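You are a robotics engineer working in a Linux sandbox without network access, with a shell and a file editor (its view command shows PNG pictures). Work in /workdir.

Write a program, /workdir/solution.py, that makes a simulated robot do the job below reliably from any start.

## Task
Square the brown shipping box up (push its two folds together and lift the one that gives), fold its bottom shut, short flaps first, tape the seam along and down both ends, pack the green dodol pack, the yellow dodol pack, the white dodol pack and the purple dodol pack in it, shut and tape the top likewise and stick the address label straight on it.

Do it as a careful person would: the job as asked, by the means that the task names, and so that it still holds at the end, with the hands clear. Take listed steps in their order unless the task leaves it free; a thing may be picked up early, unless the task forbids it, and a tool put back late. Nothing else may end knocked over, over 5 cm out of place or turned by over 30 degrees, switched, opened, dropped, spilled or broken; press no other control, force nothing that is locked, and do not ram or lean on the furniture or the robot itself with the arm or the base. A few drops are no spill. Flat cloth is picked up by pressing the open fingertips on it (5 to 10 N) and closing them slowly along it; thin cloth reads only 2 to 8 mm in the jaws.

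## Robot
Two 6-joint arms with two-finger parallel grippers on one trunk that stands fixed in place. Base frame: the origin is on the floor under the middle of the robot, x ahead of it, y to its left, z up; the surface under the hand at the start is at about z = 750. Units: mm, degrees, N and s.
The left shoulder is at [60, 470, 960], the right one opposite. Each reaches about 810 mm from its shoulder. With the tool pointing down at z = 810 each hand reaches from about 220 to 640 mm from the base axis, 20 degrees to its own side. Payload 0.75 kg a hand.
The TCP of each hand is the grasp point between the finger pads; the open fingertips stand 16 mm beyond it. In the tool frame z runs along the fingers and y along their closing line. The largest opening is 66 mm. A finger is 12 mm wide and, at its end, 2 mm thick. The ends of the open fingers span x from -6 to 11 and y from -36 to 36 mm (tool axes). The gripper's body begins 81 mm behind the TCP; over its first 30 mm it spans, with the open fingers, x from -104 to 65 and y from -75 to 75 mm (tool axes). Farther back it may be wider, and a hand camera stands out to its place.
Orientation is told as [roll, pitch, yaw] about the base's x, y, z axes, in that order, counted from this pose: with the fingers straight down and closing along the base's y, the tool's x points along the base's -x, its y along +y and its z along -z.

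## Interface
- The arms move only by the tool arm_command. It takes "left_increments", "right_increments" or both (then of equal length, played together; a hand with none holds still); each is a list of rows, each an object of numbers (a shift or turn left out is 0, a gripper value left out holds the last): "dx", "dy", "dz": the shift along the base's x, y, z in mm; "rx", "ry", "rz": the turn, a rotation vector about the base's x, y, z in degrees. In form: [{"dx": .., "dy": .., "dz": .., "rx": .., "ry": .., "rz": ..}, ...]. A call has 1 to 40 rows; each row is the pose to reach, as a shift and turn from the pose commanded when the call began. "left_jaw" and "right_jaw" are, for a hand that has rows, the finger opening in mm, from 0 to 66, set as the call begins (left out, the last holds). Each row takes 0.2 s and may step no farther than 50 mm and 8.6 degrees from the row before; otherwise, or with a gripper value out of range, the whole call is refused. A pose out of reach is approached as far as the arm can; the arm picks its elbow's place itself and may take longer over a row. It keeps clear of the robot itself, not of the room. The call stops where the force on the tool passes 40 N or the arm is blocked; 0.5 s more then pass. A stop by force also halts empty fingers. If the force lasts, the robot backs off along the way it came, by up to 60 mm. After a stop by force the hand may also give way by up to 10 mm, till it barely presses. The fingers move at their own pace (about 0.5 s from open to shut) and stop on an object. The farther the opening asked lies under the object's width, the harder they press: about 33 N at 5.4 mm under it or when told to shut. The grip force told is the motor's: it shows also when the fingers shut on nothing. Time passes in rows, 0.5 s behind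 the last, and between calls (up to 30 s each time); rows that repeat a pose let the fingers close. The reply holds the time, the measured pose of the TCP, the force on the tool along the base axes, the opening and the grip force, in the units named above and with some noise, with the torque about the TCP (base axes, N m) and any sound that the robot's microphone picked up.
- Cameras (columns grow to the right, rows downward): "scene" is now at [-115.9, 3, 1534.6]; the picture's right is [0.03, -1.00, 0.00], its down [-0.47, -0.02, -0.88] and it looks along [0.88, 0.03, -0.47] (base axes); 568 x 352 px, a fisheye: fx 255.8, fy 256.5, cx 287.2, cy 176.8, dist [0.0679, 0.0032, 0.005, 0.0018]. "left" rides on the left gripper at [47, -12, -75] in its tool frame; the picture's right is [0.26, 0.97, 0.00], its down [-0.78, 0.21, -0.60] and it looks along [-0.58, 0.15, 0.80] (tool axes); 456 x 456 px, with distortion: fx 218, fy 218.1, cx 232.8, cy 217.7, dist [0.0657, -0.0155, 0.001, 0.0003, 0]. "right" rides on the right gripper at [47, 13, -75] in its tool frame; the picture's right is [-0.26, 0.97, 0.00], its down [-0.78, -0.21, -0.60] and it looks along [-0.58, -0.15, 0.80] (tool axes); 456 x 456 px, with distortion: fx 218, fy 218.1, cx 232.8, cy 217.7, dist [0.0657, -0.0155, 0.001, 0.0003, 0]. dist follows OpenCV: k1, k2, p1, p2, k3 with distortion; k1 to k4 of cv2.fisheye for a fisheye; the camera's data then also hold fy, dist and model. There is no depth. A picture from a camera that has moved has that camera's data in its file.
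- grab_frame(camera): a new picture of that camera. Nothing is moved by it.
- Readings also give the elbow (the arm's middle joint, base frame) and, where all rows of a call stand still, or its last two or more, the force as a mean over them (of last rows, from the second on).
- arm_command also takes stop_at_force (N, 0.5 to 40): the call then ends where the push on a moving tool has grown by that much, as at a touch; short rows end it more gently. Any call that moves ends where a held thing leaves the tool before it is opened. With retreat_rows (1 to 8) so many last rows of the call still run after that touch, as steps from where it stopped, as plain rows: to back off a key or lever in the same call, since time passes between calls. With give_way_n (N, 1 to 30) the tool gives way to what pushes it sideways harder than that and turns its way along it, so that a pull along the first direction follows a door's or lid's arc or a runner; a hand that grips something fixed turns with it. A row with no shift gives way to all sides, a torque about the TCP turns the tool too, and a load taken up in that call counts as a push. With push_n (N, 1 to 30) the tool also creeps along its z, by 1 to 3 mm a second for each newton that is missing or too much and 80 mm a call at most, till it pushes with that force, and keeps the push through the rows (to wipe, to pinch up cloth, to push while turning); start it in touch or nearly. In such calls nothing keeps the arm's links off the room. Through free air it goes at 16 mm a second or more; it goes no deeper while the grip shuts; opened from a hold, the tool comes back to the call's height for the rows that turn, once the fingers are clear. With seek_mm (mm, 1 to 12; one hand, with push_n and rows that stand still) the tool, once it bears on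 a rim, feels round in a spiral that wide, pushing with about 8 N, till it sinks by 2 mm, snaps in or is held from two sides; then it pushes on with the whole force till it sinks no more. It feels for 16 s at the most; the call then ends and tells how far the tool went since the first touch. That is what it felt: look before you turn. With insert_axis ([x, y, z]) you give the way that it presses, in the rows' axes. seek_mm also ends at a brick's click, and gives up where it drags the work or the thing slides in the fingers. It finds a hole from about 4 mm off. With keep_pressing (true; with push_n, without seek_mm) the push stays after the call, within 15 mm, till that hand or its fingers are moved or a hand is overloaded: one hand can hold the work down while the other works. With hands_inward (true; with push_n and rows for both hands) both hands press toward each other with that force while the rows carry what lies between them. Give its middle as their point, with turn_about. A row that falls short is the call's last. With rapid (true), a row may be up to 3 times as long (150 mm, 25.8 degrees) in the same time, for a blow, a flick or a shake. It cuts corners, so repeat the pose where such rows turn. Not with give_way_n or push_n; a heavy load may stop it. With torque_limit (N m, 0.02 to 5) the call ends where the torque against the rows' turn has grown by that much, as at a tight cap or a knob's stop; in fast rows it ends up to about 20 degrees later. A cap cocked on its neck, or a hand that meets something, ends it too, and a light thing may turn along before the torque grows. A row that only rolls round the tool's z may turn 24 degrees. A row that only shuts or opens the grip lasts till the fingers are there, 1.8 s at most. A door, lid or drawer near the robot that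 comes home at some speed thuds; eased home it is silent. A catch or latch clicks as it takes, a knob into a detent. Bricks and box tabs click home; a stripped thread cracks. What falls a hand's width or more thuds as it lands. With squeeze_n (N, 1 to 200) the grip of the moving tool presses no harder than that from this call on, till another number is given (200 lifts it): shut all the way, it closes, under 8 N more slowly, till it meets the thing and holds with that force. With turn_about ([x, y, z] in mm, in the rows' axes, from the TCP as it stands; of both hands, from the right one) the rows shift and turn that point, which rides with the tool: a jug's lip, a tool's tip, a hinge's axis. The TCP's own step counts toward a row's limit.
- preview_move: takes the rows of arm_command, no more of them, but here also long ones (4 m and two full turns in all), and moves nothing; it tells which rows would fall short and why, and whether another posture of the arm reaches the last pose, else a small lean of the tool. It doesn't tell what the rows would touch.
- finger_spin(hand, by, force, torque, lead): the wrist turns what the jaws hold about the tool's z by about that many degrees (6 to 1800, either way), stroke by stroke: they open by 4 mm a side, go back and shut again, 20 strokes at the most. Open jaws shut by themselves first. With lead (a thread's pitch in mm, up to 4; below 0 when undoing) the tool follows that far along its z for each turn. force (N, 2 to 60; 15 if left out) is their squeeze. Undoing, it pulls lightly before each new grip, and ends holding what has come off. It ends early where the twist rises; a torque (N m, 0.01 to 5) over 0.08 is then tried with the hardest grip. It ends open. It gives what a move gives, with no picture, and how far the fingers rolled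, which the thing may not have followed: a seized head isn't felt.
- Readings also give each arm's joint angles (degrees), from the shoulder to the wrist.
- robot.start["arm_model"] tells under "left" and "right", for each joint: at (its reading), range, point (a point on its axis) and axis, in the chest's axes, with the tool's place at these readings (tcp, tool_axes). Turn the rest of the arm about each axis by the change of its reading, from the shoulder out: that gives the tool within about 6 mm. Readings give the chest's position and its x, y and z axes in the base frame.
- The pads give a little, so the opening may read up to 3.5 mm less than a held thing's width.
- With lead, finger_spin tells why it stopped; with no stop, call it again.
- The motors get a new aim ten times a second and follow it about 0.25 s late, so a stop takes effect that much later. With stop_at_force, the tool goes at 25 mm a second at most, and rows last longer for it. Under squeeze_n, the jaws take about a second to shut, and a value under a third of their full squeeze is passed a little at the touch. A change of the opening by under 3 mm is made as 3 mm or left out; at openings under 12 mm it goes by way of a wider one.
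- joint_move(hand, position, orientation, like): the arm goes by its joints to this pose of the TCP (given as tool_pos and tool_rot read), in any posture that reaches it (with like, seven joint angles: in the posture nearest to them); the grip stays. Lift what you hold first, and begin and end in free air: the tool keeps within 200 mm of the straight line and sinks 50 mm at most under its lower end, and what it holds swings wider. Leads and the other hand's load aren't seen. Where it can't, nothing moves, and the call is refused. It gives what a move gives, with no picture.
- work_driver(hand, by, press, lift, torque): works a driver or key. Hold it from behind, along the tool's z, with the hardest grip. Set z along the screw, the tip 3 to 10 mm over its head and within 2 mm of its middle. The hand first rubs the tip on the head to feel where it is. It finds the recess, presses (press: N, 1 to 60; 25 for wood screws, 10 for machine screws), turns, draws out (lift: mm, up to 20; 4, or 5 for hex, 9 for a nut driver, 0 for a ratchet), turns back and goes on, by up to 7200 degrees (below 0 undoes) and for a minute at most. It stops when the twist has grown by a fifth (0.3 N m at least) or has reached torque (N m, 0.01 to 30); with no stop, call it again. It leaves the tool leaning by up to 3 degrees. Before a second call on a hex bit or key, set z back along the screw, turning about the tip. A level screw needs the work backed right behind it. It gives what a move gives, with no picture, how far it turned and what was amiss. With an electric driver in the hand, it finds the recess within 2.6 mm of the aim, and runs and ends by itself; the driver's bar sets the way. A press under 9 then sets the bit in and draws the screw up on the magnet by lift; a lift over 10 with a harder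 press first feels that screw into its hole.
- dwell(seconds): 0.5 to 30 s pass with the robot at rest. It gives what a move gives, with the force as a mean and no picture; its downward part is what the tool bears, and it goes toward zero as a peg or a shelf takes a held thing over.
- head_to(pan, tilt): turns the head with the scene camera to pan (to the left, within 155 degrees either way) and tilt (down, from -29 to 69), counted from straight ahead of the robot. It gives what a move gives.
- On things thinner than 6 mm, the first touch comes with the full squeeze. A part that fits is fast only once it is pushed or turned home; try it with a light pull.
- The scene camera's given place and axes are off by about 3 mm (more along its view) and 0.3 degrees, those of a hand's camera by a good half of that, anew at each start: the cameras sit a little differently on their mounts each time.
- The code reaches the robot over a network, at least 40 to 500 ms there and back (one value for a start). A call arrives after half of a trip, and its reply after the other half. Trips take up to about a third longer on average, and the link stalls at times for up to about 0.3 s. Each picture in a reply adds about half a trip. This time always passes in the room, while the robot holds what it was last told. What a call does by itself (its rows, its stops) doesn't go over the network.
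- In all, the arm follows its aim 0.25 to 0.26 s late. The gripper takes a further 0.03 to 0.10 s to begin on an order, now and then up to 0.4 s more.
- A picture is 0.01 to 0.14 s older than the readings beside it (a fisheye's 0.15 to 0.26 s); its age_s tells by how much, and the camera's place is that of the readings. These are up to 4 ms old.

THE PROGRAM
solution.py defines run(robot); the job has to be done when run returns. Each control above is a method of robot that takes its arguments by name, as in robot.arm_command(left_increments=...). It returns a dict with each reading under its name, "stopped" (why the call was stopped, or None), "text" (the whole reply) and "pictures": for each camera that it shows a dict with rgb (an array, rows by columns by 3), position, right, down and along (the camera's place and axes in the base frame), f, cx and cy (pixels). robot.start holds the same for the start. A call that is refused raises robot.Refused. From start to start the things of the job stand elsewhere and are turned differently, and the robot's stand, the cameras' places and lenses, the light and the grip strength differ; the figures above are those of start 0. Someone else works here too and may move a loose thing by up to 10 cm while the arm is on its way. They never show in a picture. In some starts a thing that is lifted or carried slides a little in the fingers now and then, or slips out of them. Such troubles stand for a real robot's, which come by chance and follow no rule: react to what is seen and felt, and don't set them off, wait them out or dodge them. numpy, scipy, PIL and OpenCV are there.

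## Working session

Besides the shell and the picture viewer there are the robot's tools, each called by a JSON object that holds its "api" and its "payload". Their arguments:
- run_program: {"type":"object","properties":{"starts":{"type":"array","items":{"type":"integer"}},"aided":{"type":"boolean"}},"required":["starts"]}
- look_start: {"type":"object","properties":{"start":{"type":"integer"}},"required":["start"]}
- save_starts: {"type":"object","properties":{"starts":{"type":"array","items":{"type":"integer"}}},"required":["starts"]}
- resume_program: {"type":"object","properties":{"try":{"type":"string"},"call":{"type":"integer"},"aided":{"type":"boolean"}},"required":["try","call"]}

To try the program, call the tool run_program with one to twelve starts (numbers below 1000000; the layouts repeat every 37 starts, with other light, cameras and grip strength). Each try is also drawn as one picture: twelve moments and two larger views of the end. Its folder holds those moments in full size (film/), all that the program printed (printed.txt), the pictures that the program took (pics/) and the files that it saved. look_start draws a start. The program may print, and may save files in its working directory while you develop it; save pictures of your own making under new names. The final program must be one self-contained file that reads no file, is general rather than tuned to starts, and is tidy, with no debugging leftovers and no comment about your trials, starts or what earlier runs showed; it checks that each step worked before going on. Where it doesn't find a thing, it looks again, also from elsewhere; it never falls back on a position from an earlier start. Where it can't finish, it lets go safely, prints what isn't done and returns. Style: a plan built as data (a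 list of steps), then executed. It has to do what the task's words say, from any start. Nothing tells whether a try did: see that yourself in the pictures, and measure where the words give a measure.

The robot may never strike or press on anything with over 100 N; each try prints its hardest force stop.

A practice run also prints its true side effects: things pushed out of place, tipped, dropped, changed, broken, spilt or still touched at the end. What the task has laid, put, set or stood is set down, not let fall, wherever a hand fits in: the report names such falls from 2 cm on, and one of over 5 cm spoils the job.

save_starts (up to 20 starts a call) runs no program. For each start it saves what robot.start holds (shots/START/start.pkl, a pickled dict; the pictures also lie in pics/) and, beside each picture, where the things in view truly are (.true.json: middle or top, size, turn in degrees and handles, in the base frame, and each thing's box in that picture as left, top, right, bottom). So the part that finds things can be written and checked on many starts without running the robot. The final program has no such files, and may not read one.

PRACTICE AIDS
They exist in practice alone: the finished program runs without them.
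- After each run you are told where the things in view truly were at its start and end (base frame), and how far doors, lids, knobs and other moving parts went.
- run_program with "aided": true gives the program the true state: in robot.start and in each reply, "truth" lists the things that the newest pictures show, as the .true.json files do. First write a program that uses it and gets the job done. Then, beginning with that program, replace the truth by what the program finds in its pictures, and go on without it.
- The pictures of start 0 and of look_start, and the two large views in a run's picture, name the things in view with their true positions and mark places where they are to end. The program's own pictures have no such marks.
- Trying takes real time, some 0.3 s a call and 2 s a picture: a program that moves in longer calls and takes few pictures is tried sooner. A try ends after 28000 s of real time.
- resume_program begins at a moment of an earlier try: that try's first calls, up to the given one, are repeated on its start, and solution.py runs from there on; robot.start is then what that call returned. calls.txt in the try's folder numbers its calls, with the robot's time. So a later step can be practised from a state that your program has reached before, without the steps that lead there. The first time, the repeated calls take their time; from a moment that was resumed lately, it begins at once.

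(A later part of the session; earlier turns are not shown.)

```bash
cd /workdir && cat prog/60_paths.py
```

```text
# ---------------------------------------------------------------- the hands' paths
# Where there is a choice, a list of paths is given.

def sliding(place, goal, spots, force, leans=((0, 0), (20, -90), (20, 90), (30, -40), (30, 40))):
    """Two fingertips press on a thing at one of these spots and draw it over the bench."""
    paths = []
    for spot, (tilt, bearing), side in itertools.product(spots, leans, (1, -1)):
        start = touching(tool_axes(lean(bearing, tilt), side * lean(bearing + 90, 90)), apply(place, spot), TIP)
        way = [blend(place, goal, t) @ inv(place) @ start for t in (0.1, 0.4, 0.7, 1)]
        push = 2 * unit(way[-1][:3, 3] - start[:3, 3] + 1e-6) - force * UP
        paths.append(dict(come=[raised(start, 45), raised(start, 6)], press=[(start, push * UP)],
                          draw=[(T, push) for T in way], leave=[way[-1], raised(way[-1], 45)]))
    return paths


def steering(place, goal, hand):
    """To turn the flat box, each hand presses on its own end of it."""
    s = SIDE[hand]
    return sliding(place, goal, [(-s * x, y, 11) for x, y in ((140, 0), (140, -70), (100, -30))], 9,
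                   [(tilt, -s * bearing) for tilt, bearing in ((0, 90), (20, 90), (33, 60))])


def folds(angle, tip):
    """The left and the right fold of the lying box that is opened by `angle` and has its left fold tipped up."""
    half = (LENGTH * cos(tip) + WIDTH * cos(angle - tip)) / 2
    return vec(-half, 0, BOARD + LENGTH * sin(tip)), vec(half, 0, BOARD + WIDTH * sin(angle - tip))


def loosening(box, hand, opening, higher=0.0):
    """A fingertip pushes on each fold of the flat box, and the right fold, which gives, is lifted.

    Only a push at the height of the creases has leverage; `opening` sets that height for the finger off the bench.
    """
    s = SIDE[hand]

    def path(turn, side):
        def at(angle, force=0.0, off=0.0, down=0.0, lift=0.0):
            left, right = folds(angle, 0)
            inward = s * unit(right - left)
            fold = (left if s > 0 else right) - X * (left[0] + (LENGTH + WIDTH) / 2)
            if angle < 3 or s > 0:
                fold[2] = (opening + 4) * sin(32) + (s < 0)
            R = tool_axes(lean(90 - 90 * s + turn, 32), -side * lean(90 - 90 * s + turn, 90))
            T = touching(R, fold - s * off * X + (lift + higher) * UP, TIP - side * (opening / 2 + 2) * Y)
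            return box.place @ T, box.place[:3, :3] @ (force * inward - (down + 2 * (force > 0)) * (s > 0) * UP)

        lift = [at(angle, np.interp(angle, (10, 35), (9, 4))) for angle in (6, 12, 20, 30, 40, 48)]
        return dict(come=[at(2, off=14, lift=50), at(2, off=14, lift=12)],
                    push=[at(2, off=12, lift=3), at(2, off=3, lift=3), at(2, off=1.5, down=1), at(2, 9, down=1)],
                    lift=lift, lower=lift[::-1],
                    off=[at(2, 4), at(2), at(2, off=20, lift=3), at(2, off=20, lift=50)],
                    leave=[at(40, 2), at(30), at(24, off=12), at(24, off=25, lift=50)])

    return [path(turn, side) for turn in (0, -15, 15) for side in (1, -1)]


def squaring(box, shift, hand):
    """The hands push the two folds together and lift them, well past square, as the creases spring back.

    Meanwhile the box goes to the left by `shift`.
    """
    def path(turn, flatter, camera_in):
        def at(angle, tip, squeeze, share=1.0, lift=0.0):
            left, right = folds(angle, tip)
            slack = (unit(right - left) if squeeze >= 0 else X) * (min(angle / 23, 3) - squeeze)
            if hand == "left":
                tilt = np.interp(angle, (0, 70, 112, 140), (30, 45, 45, 38 + flatter))
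                T = touching(tool_axes(lean(turn, tilt), -lean(turn, 90)), left + UP - slack, (3, -3, 12))
            else:
                tilt = np.interp(angle, (0, 70, 112, 140), (12, -3, -3, 20)) + flatter + 6 * (not camera_in)
                T = touching(tool_axes(lean(180, tilt), Y if camera_in else -Y), right + 2.5 * UP + slack,
                             (14.5 if camera_in else -9, 0, 5))
            return box.place @ shifted(T, (-share * shift, 0, lift))

        start = box.square
        overbend = [at(angle, angle - 86, 8) for angle in np.linspace(112, 142, 5)]
        return dict(come=[at(start, 0, -12, 0, 60), at(start, 0, -12, 0, 15)],
                    grip=[at(start, 0, -12, 0), at(start, 0, 8, 0)],
                    lift=[at(start + t * (112 - start), 26 * t, 8, t) for t in np.linspace(0, 1, 13)[1:]],
                    overbend=overbend, ease=overbend[::-1] + [at(102, 13, 4), at(94, 4, 0)],
                    leave=[at(94, 2, -20), at(94, 2, -25, lift=60)])

    if hand == "left":
        return [path(turn, flatter, True) for turn in (0, -15, 15) for flatter in (0, 12)]
    return [path(0, flatter, camera_in) for camera_in in (True, False) for flatter in (0, 12)]


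def standing_up(box, goal):
    """The upper bottom flap of the lying box is pinched, and the box swung up to stand on its top flaps."""
    half = HALF_HEIGHT[0] + FLAP
    hinge = pose(None, (WIDTH / 2 * cos(box.square), -HALF_HEIGHT[0], WIDTH / 2 * sin(box.square) + BOARD / 2))

    def carried(pitch, share, lift):
        height = half * sin(pitch) + (WIDTH / 2 + BOARD) * cos(pitch) + lift
        return raised(blend(box.place, goal, share), height) @ pose(rot(X, -pitch)) @ hinge

    paths = []
    for bend, slant, side in itertools.product((0, 10), (24, 10, 35), (1, -1)):
        hold = pose(tool_axes(lean(90 + slant, 90), side * UP), (0, 22 - FLAP, 0))
        grasp = raised(box.place, box.frame[2, 3]) @ hinge @ pose(rot(X, -bend)) @ hold
        end = carried(90, 1, 0) @ hold
        paths.append(dict(come=[pitched(grasp, apply(grasp, TIP) - 55 * box.place[:3, 1], 10)], grasp=[grasp],
                          lift=[raised(grasp, 30)],
                          carry=[carried(90 * t, t, 30) @ hold for t in np.linspace(0, 1, 8)[1:]], put=[end],
                          leave=[raised(end, 55)]))
    return paths


def on_flap(wall, angle, radius, sideways=0.0):
    """In the lid's frame: a point on the outside of an upper flap, and the direction that pushes the flap shut."""
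    out = OUTWARD[wall]
    hinge = out * (WIDTH, LENGTH)[wall % 2] / 2 + UP * (HALF_HEIGHT[wall] - HALF_HEIGHT[0] - BOARD)
    face = out * cos(angle) + UP * sin(angle)
    return hinge + radius * (UP * cos(angle) - out * sin(angle)) + BOARD * face + sideways * (X, Y)[wall % 2], -face


def turning(box, goal):
    """A long flap of the standing box is pinched, and the box lifted a little and set down anew."""
    paths = []
    for wall, slant, side, half_turn in itertools.product((RIGHT, LEFT), (0, 20, -20), (1, -1), (0, 180)):
        point, inward = on_flap(wall, box.flaps[wall], FLAP - 16)
        down = cross(X, inward) * np.sign(cross(inward, X)[2])
        grasp = box.lid @ pose(tool_axes(down * cos(slant) + X * sin(slant), side * inward), point + inward * BOARD / 2)
        hold, end = inv(box.place) @ grasp, goal @ pose(rot(UP, half_turn))
        if abs(wrap(yaw_of(end) - yaw_of(box.place))) < 120:
            paths.append(dict(come=[raised(grasp, 60)], grasp=[grasp], lift=[raised(grasp, 20)],
                              carry=[raised(blend(box.place, end, t) @ hold, 20) for t in (0.25, 0.5, 0.75, 1)],
                              put=[end @ hold], leave=[raised(end @ hold, 55)]))
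    return paths


def folding(box, wall, angle, radius, tilt, force=0.0, off=0.0, sideways=0.0, camera_out=True, turn=0.0):
    """Fingertips side by side push on a flap, leaning toward the box's middle by `tilt`."""
    point, inward = on_flap(wall, angle, radius, sideways)
    out = OUTWARD[wall]
    R = rot(UP, turn) @ tool_axes(-out * sin(tilt) - UP * cos(tilt), cross(out, UP) * (1 if camera_out else -1))
    off += np.abs(inward @ R) @ (7.5, WIDE_OPEN / 2, 0)
    return box.lid @ touching(R, point - inward * off, TIP), box.lid[:3, :3] @ inward * force


OVERBENDING_OPENING = 50.0


def overbending(box, hand):
    """A short flap of the empty box is bent far in, so that it stays level afterwards.

    The hand fits between the long flaps best when it leans aside, and pushes with its lower fingertip.
    """
    wall = NEAR if hand == "left" else FAR

    def at(angle, force=0.0, off=0.0):
        tilt = np.interp(angle, (0, 70, 90, 130, 152), (50, 30, 25, 15, 10 if hand == "left" else 4))
        R = rot(X, 27) @ tool_axes(lean(0, SIDE[hand] * tilt), Y)
        point, inward = on_flap(wall, angle, 55, 15)
        T = touching(R, point - inward * (off + 7.5 * abs(R[:, 0] @ inward)), TIP - Y * OVERBENDING_OPENING / 2)
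        return box.lid @ T, box.lid[:3, :3] @ inward * force

    start = min(box.flaps[wall], 0) - 5
    return [dict(come=[raised(at(start, off=25)[0], 50), at(start, off=25)],
                 fold=[at(a, a / 32) for a in np.linspace(start, 155, 12)],
                 leave=[at(130, off=3), at(110, off=6), at(85, off=10), raised(at(85, off=10)[0], 110)])]


def pressing(box, hand, point, tilt, turn=0.0, roll=0.0, finger=0, force=0.0, camera_out=True):
    """Open fingertips press on the lid; `finger` is 1 to place the far one at the point, 0 for their middle."""
    s, side = SIDE[hand], 1 if camera_out else -1
    R = rot(UP, turn) @ rot(Y, roll) @ tool_axes(lean(-90 * s, tilt), side * s * X)
    return box.lid @ touching(R, point, TIP + side * vec(7.5, 34 * s * finger, 0)), -force * UP


def straddling(box, tilt=35, turn=62, roll=0, force=0.0, height=0.0):
    """The left hand with its far fingertip on the left flap; turned by 62 degrees it has one on each flap."""
    return pressing(box, "left", (-11, 31, height), tilt, turn, roll, 1, force)


def holding_seam(box):
    """The left hand holds both long flaps down, makes way for the gun, and then steadies the box behind it."""
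    def behind(height, force=0.0):
        return pressing(box, "left", (45, 8, height), 50, 25, force=force)

    return dict(over=[straddling(box, height=50), straddling(box, height=10)],
                hold=[straddling(box, force=26 if box.stance == "upright" else 17)],
                leave=[straddling(box), straddling(box, height=15), pressing(box, "left", (10, 90, 40), 50, 30)],
                steady=[behind(25), behind(0), behind(0, 20)], free=[behind(0), behind(30), behind(70)])


def shutting_long(box, hand):
    """A long flap is pushed shut. While the right hand holds its flap, the left one swings a finger over the seam."""
    wall = LEFT if hand == "left" else RIGHT
    start, packed = min(box.flaps[wall], 0), box.stance == "upright"

    def path(first_tilt, last_tilt, holding_tilt, camera_out, turn):
        def at(angle, off=0.0):
            return folding(box, wall, angle, np.interp(angle, (35, 80), (66 if packed else 50, 55)),
                           np.interp(angle, (0, 90), (first_tilt, last_tilt)), max(angle, 0) * (off == 0) / 8.5,
                           off, np.interp(angle, (50, 90), (0 if packed else -45, -45)), camera_out, turn)

        legs = dict(come=[raised(at(start, 25)[0], 60), at(start, 25)], fold=[at(a) for a in np.linspace(start, 90, 9)])
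        if hand == "left":
            return dict(legs, swing=[straddling(box, *turned, 7) for turned in ((45, 0, 8), (40, 30, 10), (35, 60, 10))],
                        hold=holding_seam(box)["hold"])
        hold = pressing(box, hand, (-45, -38 if holding_tilt > 50 else -48, 0), holding_tilt, turn, force=12,
                        camera_out=camera_out)
        return dict(legs, hold=[hold], leave=[hold[0], backed(raised(hold[0], 6), 10), backed(raised(hold[0], 30), 70)])

    leans = [(60, 45, 55, True), (45, 45, 48, True)] + [(42, 38, 40, False)] * (hand == "right")
    return [path(*option, turn) for turn in ((0, 8, 15) if hand == "right" else (0,)) for option in leans]


def shutting_short(box, hand):
    """The short flaps of the packed box: the right hand folds the far one, then holds both under its fingertips."""
    def near_path(last_tilt):
        def near(angle, force=0.0, off=0.0):
            return folding(box, NEAR, angle, 55, np.interp(angle, (50, 100), (48, last_tilt)), force, off, 25, False)

        start = min(box.flaps[NEAR], 0)
        return dict(come=[raised(near(start, off=25)[0], 60), near(start, off=25)],
                    fold=[near(a, a / 15) for a in np.linspace(start, 100, 8)],
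                    leave=[near(90, off=10), near(60, off=30), raised(near(0, off=25)[0], 60)])

    def far_path(turn):
        def far(angle, radius=58, force=0.0, off=0.0):
            point, inward = on_flap(FAR, angle, radius, -50 + 33 * sin(turn))
            return (box.lid @ touching(tool_axes(-UP, lean(turn, 90)), point - inward * off, TIP + 33 * Y),
                    box.lid[:3, :3] @ inward * force)

        start = min(box.flaps[FAR], 0)
        return dict(come=[raised(far(start, off=17)[0], 60), far(start, off=17)],
                    fold=[far(a, force=a / 13) for a in np.linspace(start, 90, 8)], span=[far(90, 77, 10, -2.5)],
                    press=[far(90, 77, 20, -11)], leave=[far(90, 77, off=7), far(90, 77, off=105)])

    return [near_path(tilt) for tilt in (48, 42)] if hand == "left" else [far_path(turn) for turn in (0, 8, 15)]


def flaring(box, hand):
    """The long flaps are bent outward from within, to make room for the hand."""
    s = SIDE[hand]

    def path(turn):
        def at(across, height):
            R = rot(UP, turn) @ tool_axes(lean(-90 * s, 20), -s * X)
            return box.lid @ touching(R, (-45, s * (across - 20 * abs(sin(turn))), height), (0, 0, 16))

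        return dict(come=[at(55, 115)], enter=[at(50, 95), at(50, 53)], bend=[at(80, 43), at(103, 29)],
                    leave=[at(70, 67), at(80, 120)])

    return [path(turn) for turn in (0, 10, -10, 20, -20)]


def flipping(box, landing, hand):
    """Two opposite corners are clasped between open fingers, and the box is rolled over about that diagonal."""
    s, corner = SIDE[hand], vec(LENGTH / 2 + BOARD, -WIDTH / 2 - BOARD, 0)
    diagonal, bearing = unit(corner), 45 - 90 * s

    def at(frame, pitch, off=0.0, force=0.0):
        inward = lean(bearing, 90)
        R = tool_axes(lean(bearing, 90 - pitch), cross(inward, UP))
        depth = WIDE_OPEN / 2 - off - 7.5 * abs(sin(pitch))
        return frame @ touching(R, inward * depth - s * corner, TIP), frame[:3, :3] @ diagonal * s * force

    def aloft(roll, height, yaw=-50):
        return level(392, -50, height, yaw) @ pose(rot(diagonal, roll))

    start = raised(box.middle, -17)
    end = raised(Box("upright", landing).middle, 18) @ pose(rot(X, 180))
    return [dict(come=[at(raised(start, 70), pitch, 55), at(start, pitch, 55), at(start, pitch, 12)],
                 clasp=[at(start, pitch), at(start, pitch, force=9)], lift=[at(raised(start, 48), pitch, force=9)],
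                 rise=[at(aloft(0, 960, -47), pitch, force=9), at(aloft(0, 1010), 0, force=9)],
                 roll=[at(aloft(roll, 1010), 0, force=9) for roll in range(15, 181, 15)],
                 lower=[at(raised(blend(aloft(180, end[2, 3]), end, 0.5), 100), -40, force=9),
                        at(raised(end, 20), -45, force=9)],
                 put=[at(raised(end, -4), -45, force=9)],
                 leave=[at(end, -45), at(end, -45, 50), at(raised(end, 120), -45, 60)]) for pitch in (45, 55, 30)]


# The gun's handle is gripped with the hand leaning toward the roll, so that the handle's end bears on the hand.
GUN_GRASP = pose(tool_axes(lean(0, 40), -Y), (-45, -18, 25))
GUN_SETTLED = small_move(vec(1, -7.5, 0.5, -1, 0, 6)) @ inv(GUN_GRASP)


def taking_gun(place):
    return [dict(come=[raised(T, 75)], grasp=[T], lift=[raised(T, 25), raised(T, 75)])
            for askew in (0, 5, -5, 10, -10) for T in [place @ pose(rot(UP, askew) @ GUN_GRASP[:3, :3], GUN_GRASP[:3, 3])]]


def putting_gun(place, in_hand):
    return [dict(come=[raised(T, 75)], lower=[raised(T, 25)], put=[raised(T, -3)], leave=[raised(T, 75)])
            for grasp in (inv(in_hand), GUN_GRASP) for turn in (0, 5, -5, 10, -10)
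            for T in [slid(place, (0, 0, turn)) @ grasp]]


def taping(box, gun):
    """The roller goes up the far wall, along the seam and down the near wall; `gun` is its pose in the hand.

    It rounds each edge without pushing, or the soft arm would hook it there.
    """
    def at(x, z, tilt, push=(0, 0), y=0):
        R = rot(Y, -tilt) @ np.column_stack([-UP, X, -Y])
        return box.lid @ touching(R, (x, y, z), ROLLER) @ inv(gun), box.lid[:3, :3] @ vec(push[0], 0, push[1])

    radius = 10.0
    wall = LENGTH / 2 + BOARD + radius
    return dict(come=[at(150, 40, 0, y=-130), at(150, -20, 0), at(145, -30, 0), at(wall + 6, -30, 0)],
                start=[at(wall, -30, 0)] + [at(wall, z, 0, (-5.5, 0)) for z in range(-30, -55, -3)],
                up=[at(wall, -14, 0, (-5.5, 0)), at(wall, -10, 0, (-2, 0)), at(wall + 2, -6, 0), at(wall + 2, 8, 0),
                    at(wall - 2, 20, 0), at(103, 20, 0)],
                begin=[at(103, radius, 0)] + [at(103, radius, 0, (0, -8))] * 2 + [at(35, radius, 10, (0, -8))],
                along=[at(-40, radius, 36, (0, -9)), at(-80, radius, 46, (0, -9))],
                over=[at(-113, radius, 54, (0, -9)), at(-121, 7, 56, (0, -5)), at(-wall - 3, -3, 62), at(-wall, -4, 70),
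                      at(-wall, -4, 70, (7, 0)), at(-wall, -18, 70, (7, 0))],
                end=[at(-wall, z, 70, (7, 0)) for z in range(-21, -46, -3)] + [at(-wall, -42, 70, (f, 0)) for f in (1, 8)],
                cut=[at(-wall, -33, 55, (4, 0))] + [at(-wall - 2, -34, tilt, (5, 0)) for tilt in range(41, 25, -3)],
                off=[at(-wall - 4, -34, 40), at(-150, -34, 40)],
                leave=[at(-160, 20, 20, y=-30), at(-160, 60, 20, y=-160)])


def bracing(hold, path):
    """A hand that presses on the box leans against the sideways pushes of another hand's path."""
    T, push = hold
    return {leg: [(T, push - 0.7 * pushing(place)[1] * (1, 1, 0)) for place in places] for leg, places in path.items()}


def pack_grasp(tilt, ahead):
    """The tool in the frame of a pack that it grips across its width."""
    return pose(tool_axes(lean(0, tilt), Y), (ahead, 0, 30))


def taking_pack(place, grasp):
    return [dict(come=[backed(T, 70)], near=[backed(T, 34)], grasp=[T], lift=[raised(T, 12), backed(raised(T, 25), 40)])
            for half_turn in (0, 180) for T in [place @ pose(rot(UP, half_turn)) @ grasp]]


def putting_pack(place, grasp):
    return [dict(come=[backed(raised(T, 25), 40)], enter=[raised(T, 12)], put=[raised(T, -2)], leave=[backed(T, 70)])
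            for half_turn in (0, 180) for T in [place @ pose(rot(UP, half_turn)) @ grasp]]


def tipping_pack(place, grasp):
    """A pack that is held on its side is set on a long edge, leaning so far that it settles flat."""
    edges = [pose(rot(X, -50 * s), (0, -s * PACK_SIZE[1] / 2, 3)) @ pose(None, (0, -s * PACK_SIZE[2] / 2, 0))
             for s in (1, -1)]
    return [path for turn in (0, 45, -45, 90) for edge in edges
            for path in putting_pack(slid(place, (0, 0, turn)), edge @ grasp)]


# Where the packs go in the box: along the seam, the layer, and how the hand leans and grips for that place.
SLOTS = dict(zip(PACK_COLOURS, ((58, 0, 25, -15), (-35, 0, 10, 15), (58, 1, 25, -15), (-35, 1, 10, 15))))


def slot_place(box, name):
    return box.middle @ pose(None, (SLOTS[name][0], 0, SLOTS[name][1] * PACK_SIZE[2] - HALF_HEIGHT[1] + 1.5))


def packing(box, name, grasp):
    """A held pack is lowered into its place between the flaps."""
    end = slot_place(box, name) @ grasp
    over = box.lid @ pose(tool_axes(lean(0, 25), Y), (-35, 0, 130))
    way = [blend(over, end, 0.5)] if SLOTS[name][0] > 0 else [raised(end, box.lid[2, 3] + 60 - end[2, 3])]
    return [dict(come=[over], enter=way + [backed(end, 12)], put=[raised(end, -2)],
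                 leave=[backed(end, 12)] + way + [over])]


LABEL_SPOT, LABEL_DABS = pose(None, (0, 36, 0)), (30, 12, -6, -22, -38, 40)
LABEL_DROOP = pose(None, (-33, 0, 0)) @ pose(rot(Y, 8)) @ pose(None, (33, 0, 0))


def label_grasp(slant, side):
    """The tool in the frame of the label that it pinches by its near end."""
    return touching(tool_axes(lean(slant, 90), side * UP), (-33, 0, 0), TIP)


def pitched(T, point, pitch):
    """A tool pose pointed down by `pitch` more, with its fingertips at `point`."""
    return touching(rot(cross(UP, T[:3, 2]), pitch) @ T[:3, :3], point, TIP)


def taking_label(feeder, grasp):
    """The label is pinched where it stands out from the feeder, and peeled off."""
    T = feeder @ LABEL_ON_FEEDER @ grasp
    tip, ahead = apply(T, TIP), T[:3, 2]
    return dict(come=[pitched(T, tip - 52 * ahead + 18 * UP, 20)], grasp=[pitched(T, tip, 20)],
                peel=[pitched(T, tip + 25 * UP, 10), pitched(T, tip - 22 * ahead + 90 * UP, 10)])


def laying_label(box, grasp):
    """The label is laid on the lid, its far end first."""
    T = box.lid @ LABEL_SPOT @ grasp
    tip, ahead = apply(T, TIP), T[:3, 2]

    def at(forward, height, pitch=27):
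        return pitched(T, tip + forward * ahead + height * UP, pitch)

    return dict(come=[at(15, 95, 30), at(15, 60, 30)], lay=[at(15, 44, 30), at(7, 28, 28), at(2, 14), at(0, 5)],
                ease=[at(0, 9)], leave=[at(-22, 9)], away=[at(-65, 45)])


def dabbing(label, spots):
    """Two fingertips press the label down at these places along it."""
    def path(R):
        def at(x, height, force=0.0):
            return label @ touching(R, (x, 0, height), TIP), -force * UP

        return dict(come=[at(spots[0], 60)], press=[at(spots[0], 10), at(spots[0], 0), at(spots[0], 0, 8)],
                    dab=[place for x in spots for place in (at(x, 10), at(x, 0), at(x, 0, 8), at(x, 0, 8), at(x, 10))],
                    leave=[at(spots[-1], 60)])

    return [path(tool_axes(lean(bearing, tilt), side * lean(bearing + 90, 90)))
            for tilt, bearing in ((0, 0), (20, 90), (20, -90), (35, 90), (35, -90)) for side in (1, -1)]
```

```bash
cd /workdir && cat prog/70_room.py; sed -n 1,230p prog/80_steps.py
```

```text
# ---------------------------------------------------------------- making room on the bench

# Places for the box at which both hands can do all their work.
STATIONS = [level(x, y, BENCH_Z, -26) for x, y in ((385, -40), (370, -45), (370, -60), (355, -65), (355, -90))]
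FLARED = vec(-20, 0, -20, 0)
PACK_OPENING, PINCH_OPENING, GUN_OPENING, LABEL_OPENING, DAB_OPENING = 61.0, 40.0, 46.0, 24.0, 36.0
SQUARING_OPENINGS, SHORT_OPENINGS = {"left": 0.0, "right": WIDE_OPEN}, {"left": 30.0, "right": WIDE_OPEN}
LOOSENING_OPENINGS = [{"left": 0.0, "right": opening} for opening in (11.0, 7.0, 14.0, 4.0)]
LOOSE, SQUARE = 9.0, 86.5
RIPS_PER_STRIP = 17
BOTH_OPEN = dict.fromkeys(SIDE, WIDE_OPEN)


def crosswise(station):
    """Where the box stands with a short flap toward each hand."""
    return level(station[0, 3] - 10, station[1, 3] - 30, BENCH_Z, -90)


def landing(station):
    return level(station[0, 3], station[1, 3] - 45, BENCH_Z, -120)


def swept(points, places):
    """The points near the bench that something passes on its way through these places."""
    cloud = np.concatenate([apply(T, points) for T in along(places, 20, 8)])
    return np.unique(np.round(cloud[cloud[:, 2] < BENCH_Z + 110] / 6) * 6, axis=0)


def box_zone(box, *places):
    return swept(box.shape().points(20), places)


def station_zone(station):
    """What the box and the hands pass, near the bench, from the box's standing up till it is packed."""
    box = Box("bottom up", station)
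    return np.concatenate([box_zone(box, crosswise(station), station),
                           box_zone(Box("upright", station), landing(station), station)]
                          + [swept(hand_points(WIDE_OPEN), whole(flipping(box, landing(station), hand)[0]))
                             for hand in SIDE])


def choose_station(world):
    """Picks the first station at which the box, the hands and the gun keep clear of the feeder and the gun's place."""
    gun = GUN.at(inv(GUN_GRASP)).points()
    for station in STATIONS:
        box = Box("upright", station, flaps=FLARED)
        zone = np.concatenate([station_zone(station), swept(gun, whole(taping(box, inv(GUN_GRASP))))]
                              + [swept(hand_points(WIDE_OPEN), whole(shutting_long(box, hand)[0])) for hand in SIDE])
        if world.things("box", *PACK_COLOURS).clearance(zone) > 22:
            world.station = station
            return
    raise Failed("there is no room on the bench to stand the box up")


def squaring_shift(world, box, spare):
    """How far the lying box has to go left while it is squared up; None where the hands lack room or reach."""
    fixed = world.things("box")

    def possible(hand, paths_for, opening, obstacles=fixed):
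        farther = box.but(place=shifted(box.place, spare * unit((box.place[:3, 3] - world[hand].shoulder) * (1, 1, 0))))
        return (any(world[hand].courses(whole(path), 4) for path in paths_for(farther))
                and world[hand].best_path(paths_for(box), hand_points(opening), obstacles, 5 + spare))

    if box.square < LOOSE and not all(possible(hand, lambda b: loosening(b, hand, opening), opening)
                                      for hand, opening in LOOSENING_OPENINGS[0].items()):
        return None
    for shift in range(0, 126, 25):
        squared = Box("lying", box.place @ pose(None, -shift * X))
        if (fixed.clearance(box_zone(squared.but(square=50), box.place, squared.place)) > 5 + spare
                and all(possible(hand, lambda b: squaring(b, shift, hand), opening)
                        for hand, opening in SQUARING_OPENINGS.items())
                and world["right"].best_path(standing_up(squared, crosswise(world.station)),
                                             hand_points(PINCH_OPENING), world.bounds, 10 + spare)):
            return shift
    return None


def sliders(world, place, goal):
    """The paths of the hand, or for a turn of both hands, that can slide the box from place to goal; or None."""
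    if abs(wrap(yaw_of(goal) - yaw_of(place))) > 1:
        choices = [{hand: functools.partial(steering, hand=hand) for hand in SIDE}]
    else:
        spots, force = [(x, 0, 11) for x in (-50, 50, -120, 120)], 11
        if world.box.stance != "lying":
            spots, force = [(x, 0, world.box.lid[2, 3] - BENCH_Z) for x in (0, -30)], 16
        choices = [{hand: functools.partial(sliding, spots=spots, force=force)} for hand in ("right", "left")]
    obstacles = world.things("box") + world.bounds
    return next((choice for choice in choices if all(
        world[hand].best_path(paths(place, goal), hand_points(WIDE_OPEN), obstacles, 10)
        for hand, paths in choice.items())), None)


def next_place(world):
    """Where to slide the lying box next, on its way to a place at which it can be squared up."""
    here, fixed, outline = world.box.place, world.things("box"), world.box.shape().points(30)

    def room(*places):
        return fixed.clearance(np.concatenate([apply(place, outline) for place in places]))

    def fits(place, margin):
        points = apply(place, outline)
        return (place[0, 3] > world.near_edge + 95 and room(place) > margin
                and world.bare_round(points[points[:, 0] > world.near_edge + 10]).min() > 0)

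    def passable(A, B):
        return room(*along([A, B], 25, 5)) > min(6, room(A) - 2) and sliders(world, A, B)

    def straightened(place):
        return level(*place[:3, 3], -90)

    goals = sorted((level(x, y, BENCH_Z, yaw_of(here)) for x in range(375, 481, 15) for y in range(-300, 41, 20)),
                   key=lambda goal: gap(here, goal)[0])
    # A slide is never exact, so a place with room and reach to spare is better.
    for spare in (12, 6, 2):
        for goal in goals:
            if (fits(goal, 4 + spare) and squaring_shift(world, world.box.but(place=goal), spare) is not None
                    and passable(here, goal)):
                return goal
        if gap(here, straightened(here))[1] > 7:
            if passable(here, straightened(here)):
                return straightened(here)
            for goal in goals:
                farther = shifted(goal, vec(spare, -spare, 0))
                if (fits(goal, 4 + spare) and all(passable(T, straightened(T)) for T in (goal, farther))
                        and passable(here, goal)):
                    return goal
    raise Failed("the hands cannot get at the folds of the box")


def waiting_place(world, hand):
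    """A free place on the robot's deck, where a pack can wait while the box needs the bench."""
    for y, x in itertools.product((80, 210), (60, -40)):
        place = level(x, y * SIDE[hand], DECK_Z, -90 * SIDE[hand])
        if world.things().clearance(SHAPES["white"].at(place).points()) > 20:
            return place
    raise Failed("there is no room to put a pack aside")


def plan_taking(world, names, grasps, goal_paths):
    """A pack, a hand and a grasp with which it can be taken and then brought along `goal_paths`; or None."""
    for needed, hand, grasp, name in itertools.product((8, 4), SIDE, grasps, names):
        arm, obstacles = world[hand], world.things(name) + world.bounds
        if (arm.best_path(taking_pack(world.places[name], grasp), hand_points(PACK_OPENING), obstacles, needed)
                and any(arm.courses(whole(path), 6) for path in goal_paths(hand, grasp))):
            return name, hand, grasp
    return None


def freer_place(world, name):
    """A place nearby, with more room round it, to which a pack can be drawn."""
    place, others, points = world.places[name], world.things(name), SHAPES[name].points()
    goals = [shifted(place, 55 * lean(bearing, 90)) for bearing in (180, 155, 205, 130, 230)]
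    goals = [goal for goal in goals if world.bare_round(apply(goal, points)).min() > 10]
    if not goals:
        raise Failed(f"no hand can take the {name} pack")
    return max(goals, key=lambda goal: others.clearance(apply(goal, points), 40))


def plan_labelling(world, box, spare):
    """The hand and the grasp with which the label can be taken and laid on this box; or None."""
    feeder, fixed, points = world.places["feeder"], world.things("box"), hand_points(LABEL_OPENING)
    for slant, hand, side in itertools.product((0, -20, 20, -35, 35), SIDE, (1, -1)):
        arm, helper, grasp = world[hand], world[OTHER[hand]], label_grasp(slant, side)
        laying = laying_label(box, grasp)
        if (arm.best_path([taking_label(feeder, grasp)], points, box.solids() + world.bounds, 8 + spare)
                and arm.courses(whole(laying), 9) and arm.best_path([laying], points, fixed + world.bounds, 8 + spare)
                and helper.best_path(dabbing(box.lid @ LABEL_SPOT, LABEL_DABS[:1]), hand_points(DAB_OPENING),
                                     fixed + hand_solids(LABEL_OPENING).at(laying["ease"][0]), 12)):
            return hand, grasp
    return None


def labelling_place(world):
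    """The nearest place for the shut box at which the label can be brought onto it."""
    here, fixed, outline = world.box.place, world.things("box"), world.box.shape().points(40)
    goals = [shifted(here, (x, y, 0)) for x in range(-40, 41, 20) for y in range(-200, 201, 20)]
    for goal in sorted(goals, key=lambda goal: gap(here, goal)[0]):
        way = np.concatenate([apply(place, outline) for place in along([blend(here, goal, 0.3), goal])])
        if (fixed.clearance(way) > 20 and world.bare_round(apply(goal, outline)).min() > 0
                and plan_labelling(world, world.box.but(place=goal), 10) and sliders(world, here, goal)):
            return goal
    raise Failed("neither hand can bring the label onto the box")


# ---------------------------------------------------------------- the steps

def close_in(world, name, hand, grasp):
    """Brings the open fingers round a pack, and draws back if it is no longer where it was."""
    arm = world[hand]
    for by_feel in (False, False, True):
        paths = world.reach(name, lambda _: taking_pack(world.places[name], grasp), {hand: PACK_OPENING})
        for legs in (("come", "near"), ("grasp",)):
            world.play(paths, *legs, step=12)
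            if gap(arm.T, arm.aim)[0] > 9 or not (by_feel or world.in_place(name, world.look(hand))):
                break
        else:
            return paths
        world.play(paths, "near", "come", step=12)
    raise Failed(f"cannot get the fingers round the {name} pack")


def take_pack(world, name, hand, grasp):
    world.rest(OTHER[hand])
    paths = close_in(world, name, hand, grasp)
    width = world.grip(hand, 0, squeeze=12)
    if np.abs(PACK_SIZE[1:] - 1 - width).min() > 4:
        raise Failed(f"the {name} pack is not square between the fingers")
    world[hand].hold(name, inv(grasp))
    world.play(paths, "lift", step=12)
    if on_its_side(world[hand]):
        raise Failed(f"the {name} pack lies on its side")


def on_its_side(arm):
    return arm.width < PACK_SIZE[1:].mean()


def release_pack(world, paths):
    (hand,) = paths
    for leg, step in (("come", 15), ("enter", 15), ("put", 5)):
        if not world[hand].has_hold:
            raise Failed(f"the {world[hand].holds} pack has slipped")
        world.play(paths, leg, step=step)
    world.grip(hand, min(world[hand].width + 14.5, WIDE_OPEN))
    world[hand].hold(None)
    world.play(paths, "leave", step=20)


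def put_pack(world, hand, place):
    arm, name = world[hand], world[hand].holds
    putting = tipping_pack if on_its_side(arm) else putting_pack
    paths = {hand: world.approach(hand, putting(place, inv(arm.in_hand)), but=name)}
    world.places[name] = place
    release_pack(world, paths)
    world.find(name, world.look(hand))


def slide(world, name, paths_for, opening):
    """Slides a thing under the fingertips of the hands in `paths_for`."""
    world.rest(*(hand for hand in SIDE if hand not in paths_for))
    paths = world.reach(name, lambda hand: paths_for[hand](world.place_of(name)), dict.fromkeys(paths_for, opening))
    world.play(paths, "come")
    world.play(paths, "press", "draw", step=6, turn=2)
    world.play(paths, "leave", step=10)


def slide_pack(world, name, goal):
    paths_for = functools.partial(sliding, goal=goal, spots=[PACK_SIZE * UP], force=8)
    hand = world.handy(paths_for(world.places[name]), 15.0, name)
    slide(world, name, {hand: paths_for}, 15.0)
    world.places[name] = goal
    world.find(name, world.look(hand))


def slide_box(world, goal, paths_for):
    slide(world, "box", {hand: functools.partial(paths, goal=goal) for hand, paths in paths_for.items()}, WIDE_OPEN)
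    world.box.place = goal
    world.rest(*SIDE)
    world.find_box()


def put_aside(world, names=PACK_COLOURS):
    """Takes packs from the bench to their waiting places."""
    grasps = [pack_grasp(tilt, ahead) for ahead in (0, -18, 18) for tilt in (10, 25, 40)]
    for _ in range(9):
        names = [name for name in names if world.places[name][2, 3] < DECK_Z - 1]
        if not names:
            return world.rest(*SIDE)
        move = plan_taking(world, names, grasps, lambda hand, grasp: putting_pack(waiting_place(world, hand), grasp))
        if move:
            take_pack(world, *move)
            put_pack(world, move[1], waiting_place(world, move[1]))
        else:
            name = min(names, key=lambda name: world.places[name][0, 3])
            slide_pack(world, name, freer_place(world, name))
    raise Failed("the packs cannot be put aside")


def turn_box(world, goal):
    """Brings the open box to a place, unless it is there."""
    for _ in range(3):
        if alike(world.box.place, goal, 14, 4):
            return
        paths = world.reach("box", lambda _: turning(world.box, goal), {"right": PINCH_OPENING})
        carry_box(world, paths, world.box.but(place=goal))
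    raise Failed("the box does not stay where it is put")


def carry_box(world, paths, result):
    """Carries the box by one flap."""
    world.box_may_be = [world.box, result]
    world.play(paths, "come", "grasp", step=12)
    if not 0.5 < world.grip("right", 0) < 8:
        raise Failed("the flap is not between the fingers")
    world.play(paths, "lift", step=8)
    world.play(paths, "carry", step=15, turn=5)
    world.play(paths, "put", step=6)
    world.box = result
    world.grip("right", PINCH_OPENING)
    world.play(paths, "leave", step=15)
    world.find_box(world.look("scene"))


def lay_out(world):
    """Slides the lying box to where it can be squared up; gives the shift that it needs meanwhile."""
    for _ in range(7):
        if (shift := squaring_shift(world, world.box, 0)) is not None:
            return shift
        goal = next_place(world)
        slide_box(world, goal, sliders(world, world.box.place, goal))
    raise Failed("the box does not stay where it is put")


def loosen(world):
    for openings in LOOSENING_OPENINGS:
        if world.box.square < LOOSE:
            lay_out(world)
            paths = world.reach("box", lambda hand: loosening(world.box, hand, openings[hand], world.attempt), openings)
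            world.box_may_be = [world.box.but(square=square) for square in (25, 42, 2)]
            world.play(paths, "come")
            world.play(paths, "push", step=4)
            if world["right"].opening > openings["right"] + 1.2:
                # The fold has got between the fingers, so the leading one is too high.
                world.play(paths, "off", step=8)
                continue
            world.play(paths, "lift", step=6)
            gave = norm(apply(world["left"].T, TIP) - apply(world["right"].T, TIP)) < LENGTH + WIDTH - 2
            world.wait(8 if gave else 1)
            world.play(paths, *(["leave"] if gave else ["lower", "off"]), step=8)
            world.rest(*SIDE)
            world.find_box(like=world.box_may_be)
    if world.box.square < LOOSE:
        raise Failed("neither fold gives")


def square_up(world):
    for seconds in (30, 60, 90):
        shift = lay_out(world)
        paths = world.reach("box", lambda hand: squaring(world.box, shift, hand), SQUARING_OPENINGS)
        place = world.box.place @ pose(None, -shift * X)
        world.box_may_be = [Box("lying", place, square) for square in (90, 72, 52, 28, 2)]
        world.play(paths, "come")
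        world.play(paths, "grip", step=5)
        world.play(paths, "lift", step=10)
        world.play(paths, "overbend", step=8)
        world.wait(seconds)
        world.play(paths, "ease", step=10)
        world.play(paths, "leave", step=12)
        world.box = Box("lying", place)
        world.rest(*SIDE)
        if world.find_box(like=world.box_may_be).square > SQUARE:
            return
    raise Failed("the box does not stay square")


def stand_up(world):
    goal = crosswise(world.station)
    if world.box.stance == "lying":
        paths = world.reach("box", lambda _: standing_up(world.box, goal), {"right": PINCH_OPENING})
        carry_box(world, paths, Box("bottom up", goal, 180 - world.box.square))


def fold_short_flaps(world):
    turn_box(world, crosswise(world.station))
    paths = world.reach("box", lambda hand: overbending(world.box, hand), dict.fromkeys(SIDE, OVERBENDING_OPENING))
    world.play(paths, "come")
    world.play(paths, "fold", step=8)
    down = world.arrived(19)
    world.wait(25)
    world.play(paths, "leave", step=12)
    if not down:
        raise Failed("the short flaps do not go down")
    world.box.flaps[[NEAR, FAR]] = 92
    world.find_box(world.look("scene"))


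def straddle(world, paths):
    """With both long flaps down under the two hands, the left one takes them over."""
    left, right = ({hand: paths[hand]} for hand in SIDE)
    if not world.arrived(18):
        raise Failed("the long flaps do not go down")
    world.box.flaps[:] = 90
    world.play(right, "hold", step=5, turn=3)
    world.wait(15)
    world["left"].tip = vec(11, 34, 16)
    world.play(left, "swing", step=4, turn=3)
    world["left"].tip = vec(11, 0, 16)
    world.play(left, "hold", step=4, turn=3)
    world.play(right, "leave", step=12)


def shut_long_flaps(world):
    if world.box.flaps[[LEFT, RIGHT]].max() < 20:
        turn_box(world, world.station)
    paths = world.reach("box", lambda hand: shutting_long(world.box, hand), BOTH_OPEN)
    world.box_may_be = world.box.sprung((LEFT, RIGHT), (90, 55, 25, 0))
    world.play(paths, "come")
    world.play(paths, "fold", step=8)
    straddle(world, paths)


def shut_top(world):
    if world.box.flaps[[LEFT, RIGHT]].min() > 35:
        return shut_long_flaps(world)
    short = world.reach("box", lambda hand: shutting_short(world.box, hand), SHORT_OPENINGS)
    left, right = ({hand: short[hand]} for hand in SIDE)
    world.play(short, "come")
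    world.play(short, "fold", step=8)
    if not world.arrived(18):
        raise Failed("the short flaps do not go down")
    world.play(right, "span", "press", step=4)
    world.play(left, "leave", step=12)
    world.box.flaps[[NEAR, FAR]] = 90
    world.box_may_be = world.box.sprung((LEFT, RIGHT), (90, 55, 25, -10))
```

```bash
cd /workdir && sed -n 231,480p prog/80_steps.py; cat prog/90_run.py prog/96_devrun.py exp/stock.py
```

```text
    paths = {}
    for hand in SIDE:
        paths.update(world.reach("box", lambda _: shutting_long(world.box, hand), {hand: WIDE_OPEN}))
        world.play({hand: paths[hand]}, "come")
        world.play({hand: paths[hand]}, "fold", step=8)
        if hand == "left":
            world.box.flaps[LEFT] = 90
            world.play(right, "leave", step=12)
    straddle(world, paths)


def take_gun(world):
    arm = world["right"]
    last = world.places["gun"]
    paths = world.reach("gun", lambda _: taking_gun(world.places["gun"]), {"right": GUN_OPENING})
    # Where someone else has put the gun is its place from then on.
    if world.guns_place is None or (gap(last, world.places["gun"])[0] > 25 and not world.attempt):
        world.guns_place = world.places["gun"]
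    world.play(paths, "come", "grasp", step=10)
    if not 18 < world.grip("right", 0) < 26:
        raise Failed("the gun's handle is not between the fingers")
    arm.hold("gun", GUN_SETTLED)
    world.play(paths, "lift", step=8)


def put_gun_back(world):
    arm = world["right"]
    world.places["gun"] = world.guns_place
    paths = {"right": world.approach("right", putting_gun(world.places["gun"], arm.in_hand), but="gun")}
    world.play(paths, "come", "lower", step=12)
    world.play(paths, "put", step=4)
    world.grip("right", GUN_OPENING)
    arm.hold(None)
    world.play(paths, "leave", step=12)
    world.find("gun", world.look("right"))


def tape(world):
    """Tapes the seam while the left hand holds the flaps down."""
    arm = world["right"]

    def look_again():
        views = [world.look("scene"), world.look("right")]
        world.find_in_hand("right", *views)
        arm.tip = apply(arm.in_hand, ROLLER)
        return {"left": holding_seam(world.box)}, {"right": taping(world.box, arm.in_hand)}

    take_gun(world)
    world.find_box(world.look("scene"))
    world.approach("right", [taping(world.box, arm.in_hand)])
    left, right = look_again()
    world.play(right, "come", step=20, turn=5)
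    both = dict(right, left=bracing(left["left"]["hold"][-1], right["right"]))
    rips = world.sounds.count("rip")
    world.play_till(both, "start", "rip", 2)
    world.play(both, "up", "begin", step=5, turn=3)
    world.play(left, "leave", step=12)
    world.play(right, "along", step=5, turn=3)
    world.play(left, "steady", step=8)
    both = dict(right, left=bracing(left["left"]["steady"][-1], right["right"]))
    world.play(both, "over", step=4, turn=3)
    world.play_till(both, "end", "rip", min(1, rips + RIPS_PER_STRIP - world.sounds.count("rip")))
    world.play_till(both, "cut", "snap")
    world.play(both, "off", step=4, turn=3)
    world.play(right, "leave", step=15)
    world.play(left, "free", step=15)
    put_gun_back(world)


def check_tape(world):
    world.rest(*SIDE)
    view = world.look("scene")
    lid = world.find_box(view, like=world.box.sprung((LEFT, RIGHT), (90, 55))).lid
    if world.box.flaps.min() < 70 or not tape_shows(view, lid, np.outer(np.linspace(-103, 103, 12), X)):
        raise Failed("the seam is not taped all along")
    world.box.flaps[:] = 90
    for wall, hand in ((NEAR, "left"), (FAR, "right")):
        leg = OUTWARD[wall] * (LENGTH / 2 + BOARD) - np.outer((14, 32, 52), UP)
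        if wall == FAR or not tape_shows(view, lid, leg):
            if not tape_shows(world.look_at(hand, apply(lid, leg[1]), 180, lid[:3, :3] @ OUTWARD[wall]), lid, leg):
                raise Failed("the tape does not go down both ends")
    world.rest(*SIDE)


def turn_over(world):
    if world.box.stance == "upright":
        return
    goal = landing(world.station)
    world.box_may_be = [world.box, Box("upright", goal)]
    paths = world.reach("box", lambda hand: flipping(world.box, goal, hand), BOTH_OPEN)
    world.play(paths, "come", step=20)
    world.play(paths, "clasp", step=4)
    world.play(paths, "lift", step=10)
    world.play(paths, "rise", step=15, turn=4)
    world.play(paths, "roll", turn=5)
    world.play(paths, "lower", step=15, turn=4)
    world.play(paths, "put", step=5)
    world.box = Box("upright", goal)
    world.play(paths, "leave", step=10)
    world.find_box(world.look("scene"))


def open_wide(world):
    turn_box(world, world.station)
    paths = world.reach("box", lambda hand: flaring(world.box, hand), BOTH_OPEN)
    world.play(paths, "come", "enter", step=15)
    world.play(paths, "bend", step=6)
    world.wait(8)
    world.play(paths, "leave", step=12)
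    world.box.flaps = FLARED.copy()
    world.rest(*SIDE)
    world.find_box()


def pack(world, name):
    def plan():
        return plan_taking(world, [name], [pack_grasp(*SLOTS[name][2:])], lambda _, grasp: packing(world.box, name, grasp))

    if not plan():
        put_aside(world, [name])
    if not (move := plan()):
        raise Failed(f"no hand can bring the {name} pack into the box")
    hand = move[1]
    take_pack(world, *move)
    paths = world.reach("box", lambda _: packing(world.box, name, inv(world[hand].in_hand)), {hand: None})
    release_pack(world, paths)
    if share_of(world.look(hand), name, apply(slot_place(world.box, name), PACK_TOP)) < 0.2:
        raise Failed(f"the {name} pack is not in its place in the box")
    del world.places[name]


def take_label(world):
    """Peels the label off the feeder, unless that is done."""
    world.rest(*SIDE)
    view = world.look("scene")
    world.find_box(view)
    world.find("feeder", view)
    if share_of(view, "white", apply(world.places["feeder"] @ LABEL_ON_FEEDER, LABEL_POINTS)) < 0.3:
        return
    for arm in world.arms.values():
        arm.hold(None)
    world.shapes["feeder"] = SHAPES["feeder"]
    for _ in range(4):
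        if plan := plan_labelling(world, world.box, 0):
            break
        goal = labelling_place(world)
        slide_box(world, goal, sliders(world, world.box.place, goal))
    else:
        raise Failed("the box does not stay where it is put")
    hand, grasp = plan
    paths = world.reach("feeder", lambda _: [taking_label(world.places["feeder"], grasp)], {hand: LABEL_OPENING})
    world.play(paths, "come", "grasp", step=8)
    world.grip(hand, 0)
    world[hand].hold("label", inv(grasp) @ LABEL_DROOP)
    world.shapes["feeder"] = FEEDER
    world.play(paths, "peel", step=5, turn=3)


def lay_label(world):
    """The hand that holds the label lays it on the lid, and lets go while the other one presses it on."""
    for hand in [hand for hand in SIDE if world[hand].holds == "label"]:
        arm, helper = world[hand], OTHER[hand]

        def paths(_):
            return [laying_label(world.box, LABEL_DROOP @ inv(arm.in_hand))]

        world.reach("box", paths, {hand: None})
        view = world.look_at(helper, apply(arm.T, TIP + 30 * UP), 230)
        world.find_in_hand(hand, world.look("scene"), view)
        world.find_box(world.look("scene"), view)
        laying = {hand: world.approach(hand, paths(hand))}
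        world.play(laying, "come", step=10)
        world.play(laying, "lay", step=4)
        arm.hold(None)
        dabs = dabbing(world.box.lid @ LABEL_SPOT, LABEL_DABS[:1])
        pressing = {helper: world.approach(helper, dabs, DAB_OPENING, also=arm.solids().grown(6))}
        world.play(pressing, "come", "press", step=5)
        world.play(laying, "ease", jaws={hand: 12}, hold=3)
        world.play(laying, "leave", step=3)
        world.play(laying, "away", step=15)
        world.play(pressing, "leave", step=10)


def find_label(world):
    """Where the label lies on the lid, in the lid's frame."""
    world.rest(*SIDE)
    views = [world.look("scene")]
    lid = world.find_box(*views).lid
    hand = min(SIDE, key=lambda hand: norm(world[hand].shoulder - lid[:3, 3]))
    views.append(world.look_at(hand, apply(lid, LABEL_SPOT[:3, 3]), 240))
    numbers, counts = fit_edges(views, lambda p: LABEL.at(lid @ slid(raised(LABEL_SPOT, 0.5), p)), np.zeros(3),
                                (15, 15, 10), world.things(), (16, 8, 4, 2))
    if counts[:, 1].sum() < max(10, 0.3 * counts[:, 0].sum()):
        raise Failed("the label is not on the lid")
    return slid(LABEL_SPOT, numbers)


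def press_label(world):
    spot = find_label(world)
    hand = world.handy(dabbing(world.box.lid @ spot, LABEL_DABS), DAB_OPENING, "box")
    world.rest(OTHER[hand])
    paths = world.reach("box", lambda _: dabbing(world.box.lid @ spot, LABEL_DABS), {hand: DAB_OPENING})
    world.play(paths, "come", "dab", step=6)
    world.play(paths, "leave", step=15)
    askew = yaw_of(find_label(world))
    world.rest(*SIDE)
    if abs(askew) > 6:
        print(f"The label sticks {askew:.0f} degrees askew.")


def put_down(world, hand):
    """Empties a hand: what it still holds goes back; what it has lost is sought below it."""
    arm, name = world[hand], world[hand].holds
    if name == "label":
        return
    if name and arm.has_hold:
        return put_gun_back(world) if name == "gun" else put_pack(world, hand, waiting_place(world, hand))
    if name:
        x, y = arm.held.at(arm.T).middles[0, :2]
        world.places[name] = level(x, y, DECK_Z if x < DECK_EDGE else BENCH_Z, 0)
    arm.hold(None)
    if arm.pinches:
        world.grip(hand, min(max(arm.opening + 15, PINCH_OPENING), WIDE_OPEN))


def let_go(world):
    """Frees the hands and takes them out of the way."""
    for hand in SIDE:
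        world.swing(hand, world[hand].q)
    for hand in sorted(SIDE, key=lambda h: not world[h].holds):
        put_down(world, hand)
        world.rest(hand)


def take_stock(world):
    """After a mishap: looks where the things are and what has become of the box."""
    let_go(world)
    if world.station is not None:
        view = world.look("scene")
        world.find_box(view, like=[world.box] + world.box_may_be)
        for name in list(world.places):
            world.find(name, view)


# ---------------------------------------------------------------- the plan

# Each step is a task and its actions. A step that goes wrong is begun anew, from what the cameras then show.
PLAN = [
    ("find the things", survey),
    ("measure the arms' errors", calibrate, choose_station),
    ("put the packs aside", put_aside),
    ("square the box up", loosen, square_up),
    ("stand the box bottom up", stand_up),
    ("fold the bottom's short flaps", fold_short_flaps),
    ("shut and tape the bottom", shut_long_flaps, tape, check_tape),
    ("turn the box over", turn_over),
    ("open the top wide", open_wide),
    *[(f"pack the {name} pack", functools.partial(pack, name=name)) for name in PACK_COLOURS],
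    ("shut and tape the top", shut_top, tape, check_tape),
    ("lay the label on the lid", take_label, lay_label),
    ("press the label down", press_label),
]
ATTEMPTS = 6


def carry_out(world, task, actions):
    """Tries a step till it has worked; tells whether it has."""
    world.box_may_be = []
    for attempt in range(ATTEMPTS):
        try:
            world.attempt = attempt
            if attempt:
                take_stock(world)
            for action in actions:
                action(world)
            return True
        except Failed as trouble:
            print(f"Trying to {task}: {trouble}.")
    return False


def run(robot):
    world = World(robot)
    for number, (task, *actions) in enumerate(PLAN):
        if not carry_out(world, task, actions):
            with contextlib.suppress(Failed):
                let_go(world)
            print("Not done:", "; ".join(task for task, *_ in PLAN[number:]))
            return
    print("The box is packed, taped and labelled.")


def run(robot):
    world = World(Recorder(robot))
    if STATE:
        load_state(world, STATE)
        for arm in world.arms.values(): arm.read(world.reply)
    look = World.find_box
    def find_box(self, *a, **k):
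        try: return look(self, *a, **k)
        finally:
            if VERBOSE: print("   ", len(RECORD) - 1, box_report(self))
    World.find_box = find_box
    find = World.find
    def find_thing(self, name, *a):
        find(self, name, *a); T = self.places[name]; P = true_place(name)
        if VERBOSE and self.station is not None and P is not None and (norm(T[:2, 3] - P[:2, 3]) > 7 or abs(wrap(yaw_of(T) - yaw_of(P), 180)) > 3): print("   ", len(RECORD) - 1, name, place_error(T, P, 180))
        return T
    World.find = find_thing
    slide_ = slide_box
    def slide_noted(w, goal, paths):
        if VERBOSE: print("    slide", list(paths), "to %.0f %.0f %.0f" % (*goal[:2, 3], yaw_of(goal)))
        slide_(w, goal, paths)
    globals()["slide_box"] = slide_noted
    in_hand = World.find_in_hand
    def find_in_hand(self, hand, *a):
        H = self[hand].in_hand; in_hand(self, hand, *a); D = self[hand].in_hand @ inv(H)
        if VERBOSE: print("   ", len(RECORD) - 1, "in hand", self[hand].holds, rotvec(D[:3, :3]), D[:3, 3])
    World.find_in_hand = find_in_hand
    in_place = World.in_place
    def noted_place(self, name, view):
        ok = in_place(self, name, view)
        if not ok: print("[%d %s moved]" % (len(RECORD) - 1, name[0]), end="")
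        return ok
    World.in_place = noted_place
    try:
        if "before" in globals(): before(world)
        for index, (task, *actions) in list(enumerate(PLAN))[FIRST:UPTO]:
            t = time.process_time(); world.box_may_be = []
            for attempt in range(TRIES):
                try:
                    world.attempt = attempt
                    if attempt: take_stock(world)
                    for action in actions: action(world)
                    break
                except Failed as e:
                    print("FAILED %d@%d" % (index, len(RECORD) - 1), re.sub(r"stopped in |the force on the tool passed its limit |[(;] ?the (readings|commanded).*", "", str(e)), *["%s" % f.name for f in traceback.extract_tb(e.__traceback__)[1:3]], said(world)); save_state(world, 80 + index); world.sounds.clear()
                    for c in ("scene", "left", "right"): world.look(c)
                    print("   ", box_report(world))
            else: return
            if VERBOSE: print(index, task, "call", len(RECORD) - 1, "t %.0f" % world.reply["time_s"], said(world))
            elif attempt or world.sounds or index == 15: print("%d@%d" % (index, len(RECORD) - 1), said(world), end="; ")
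            world.sounds.clear(); save_state(world, index + 1)
        if "after" in globals(): after(world)
    except Exception: traceback.print_exc(file=sys.stdout)
def before(world): take_stock(world)
```

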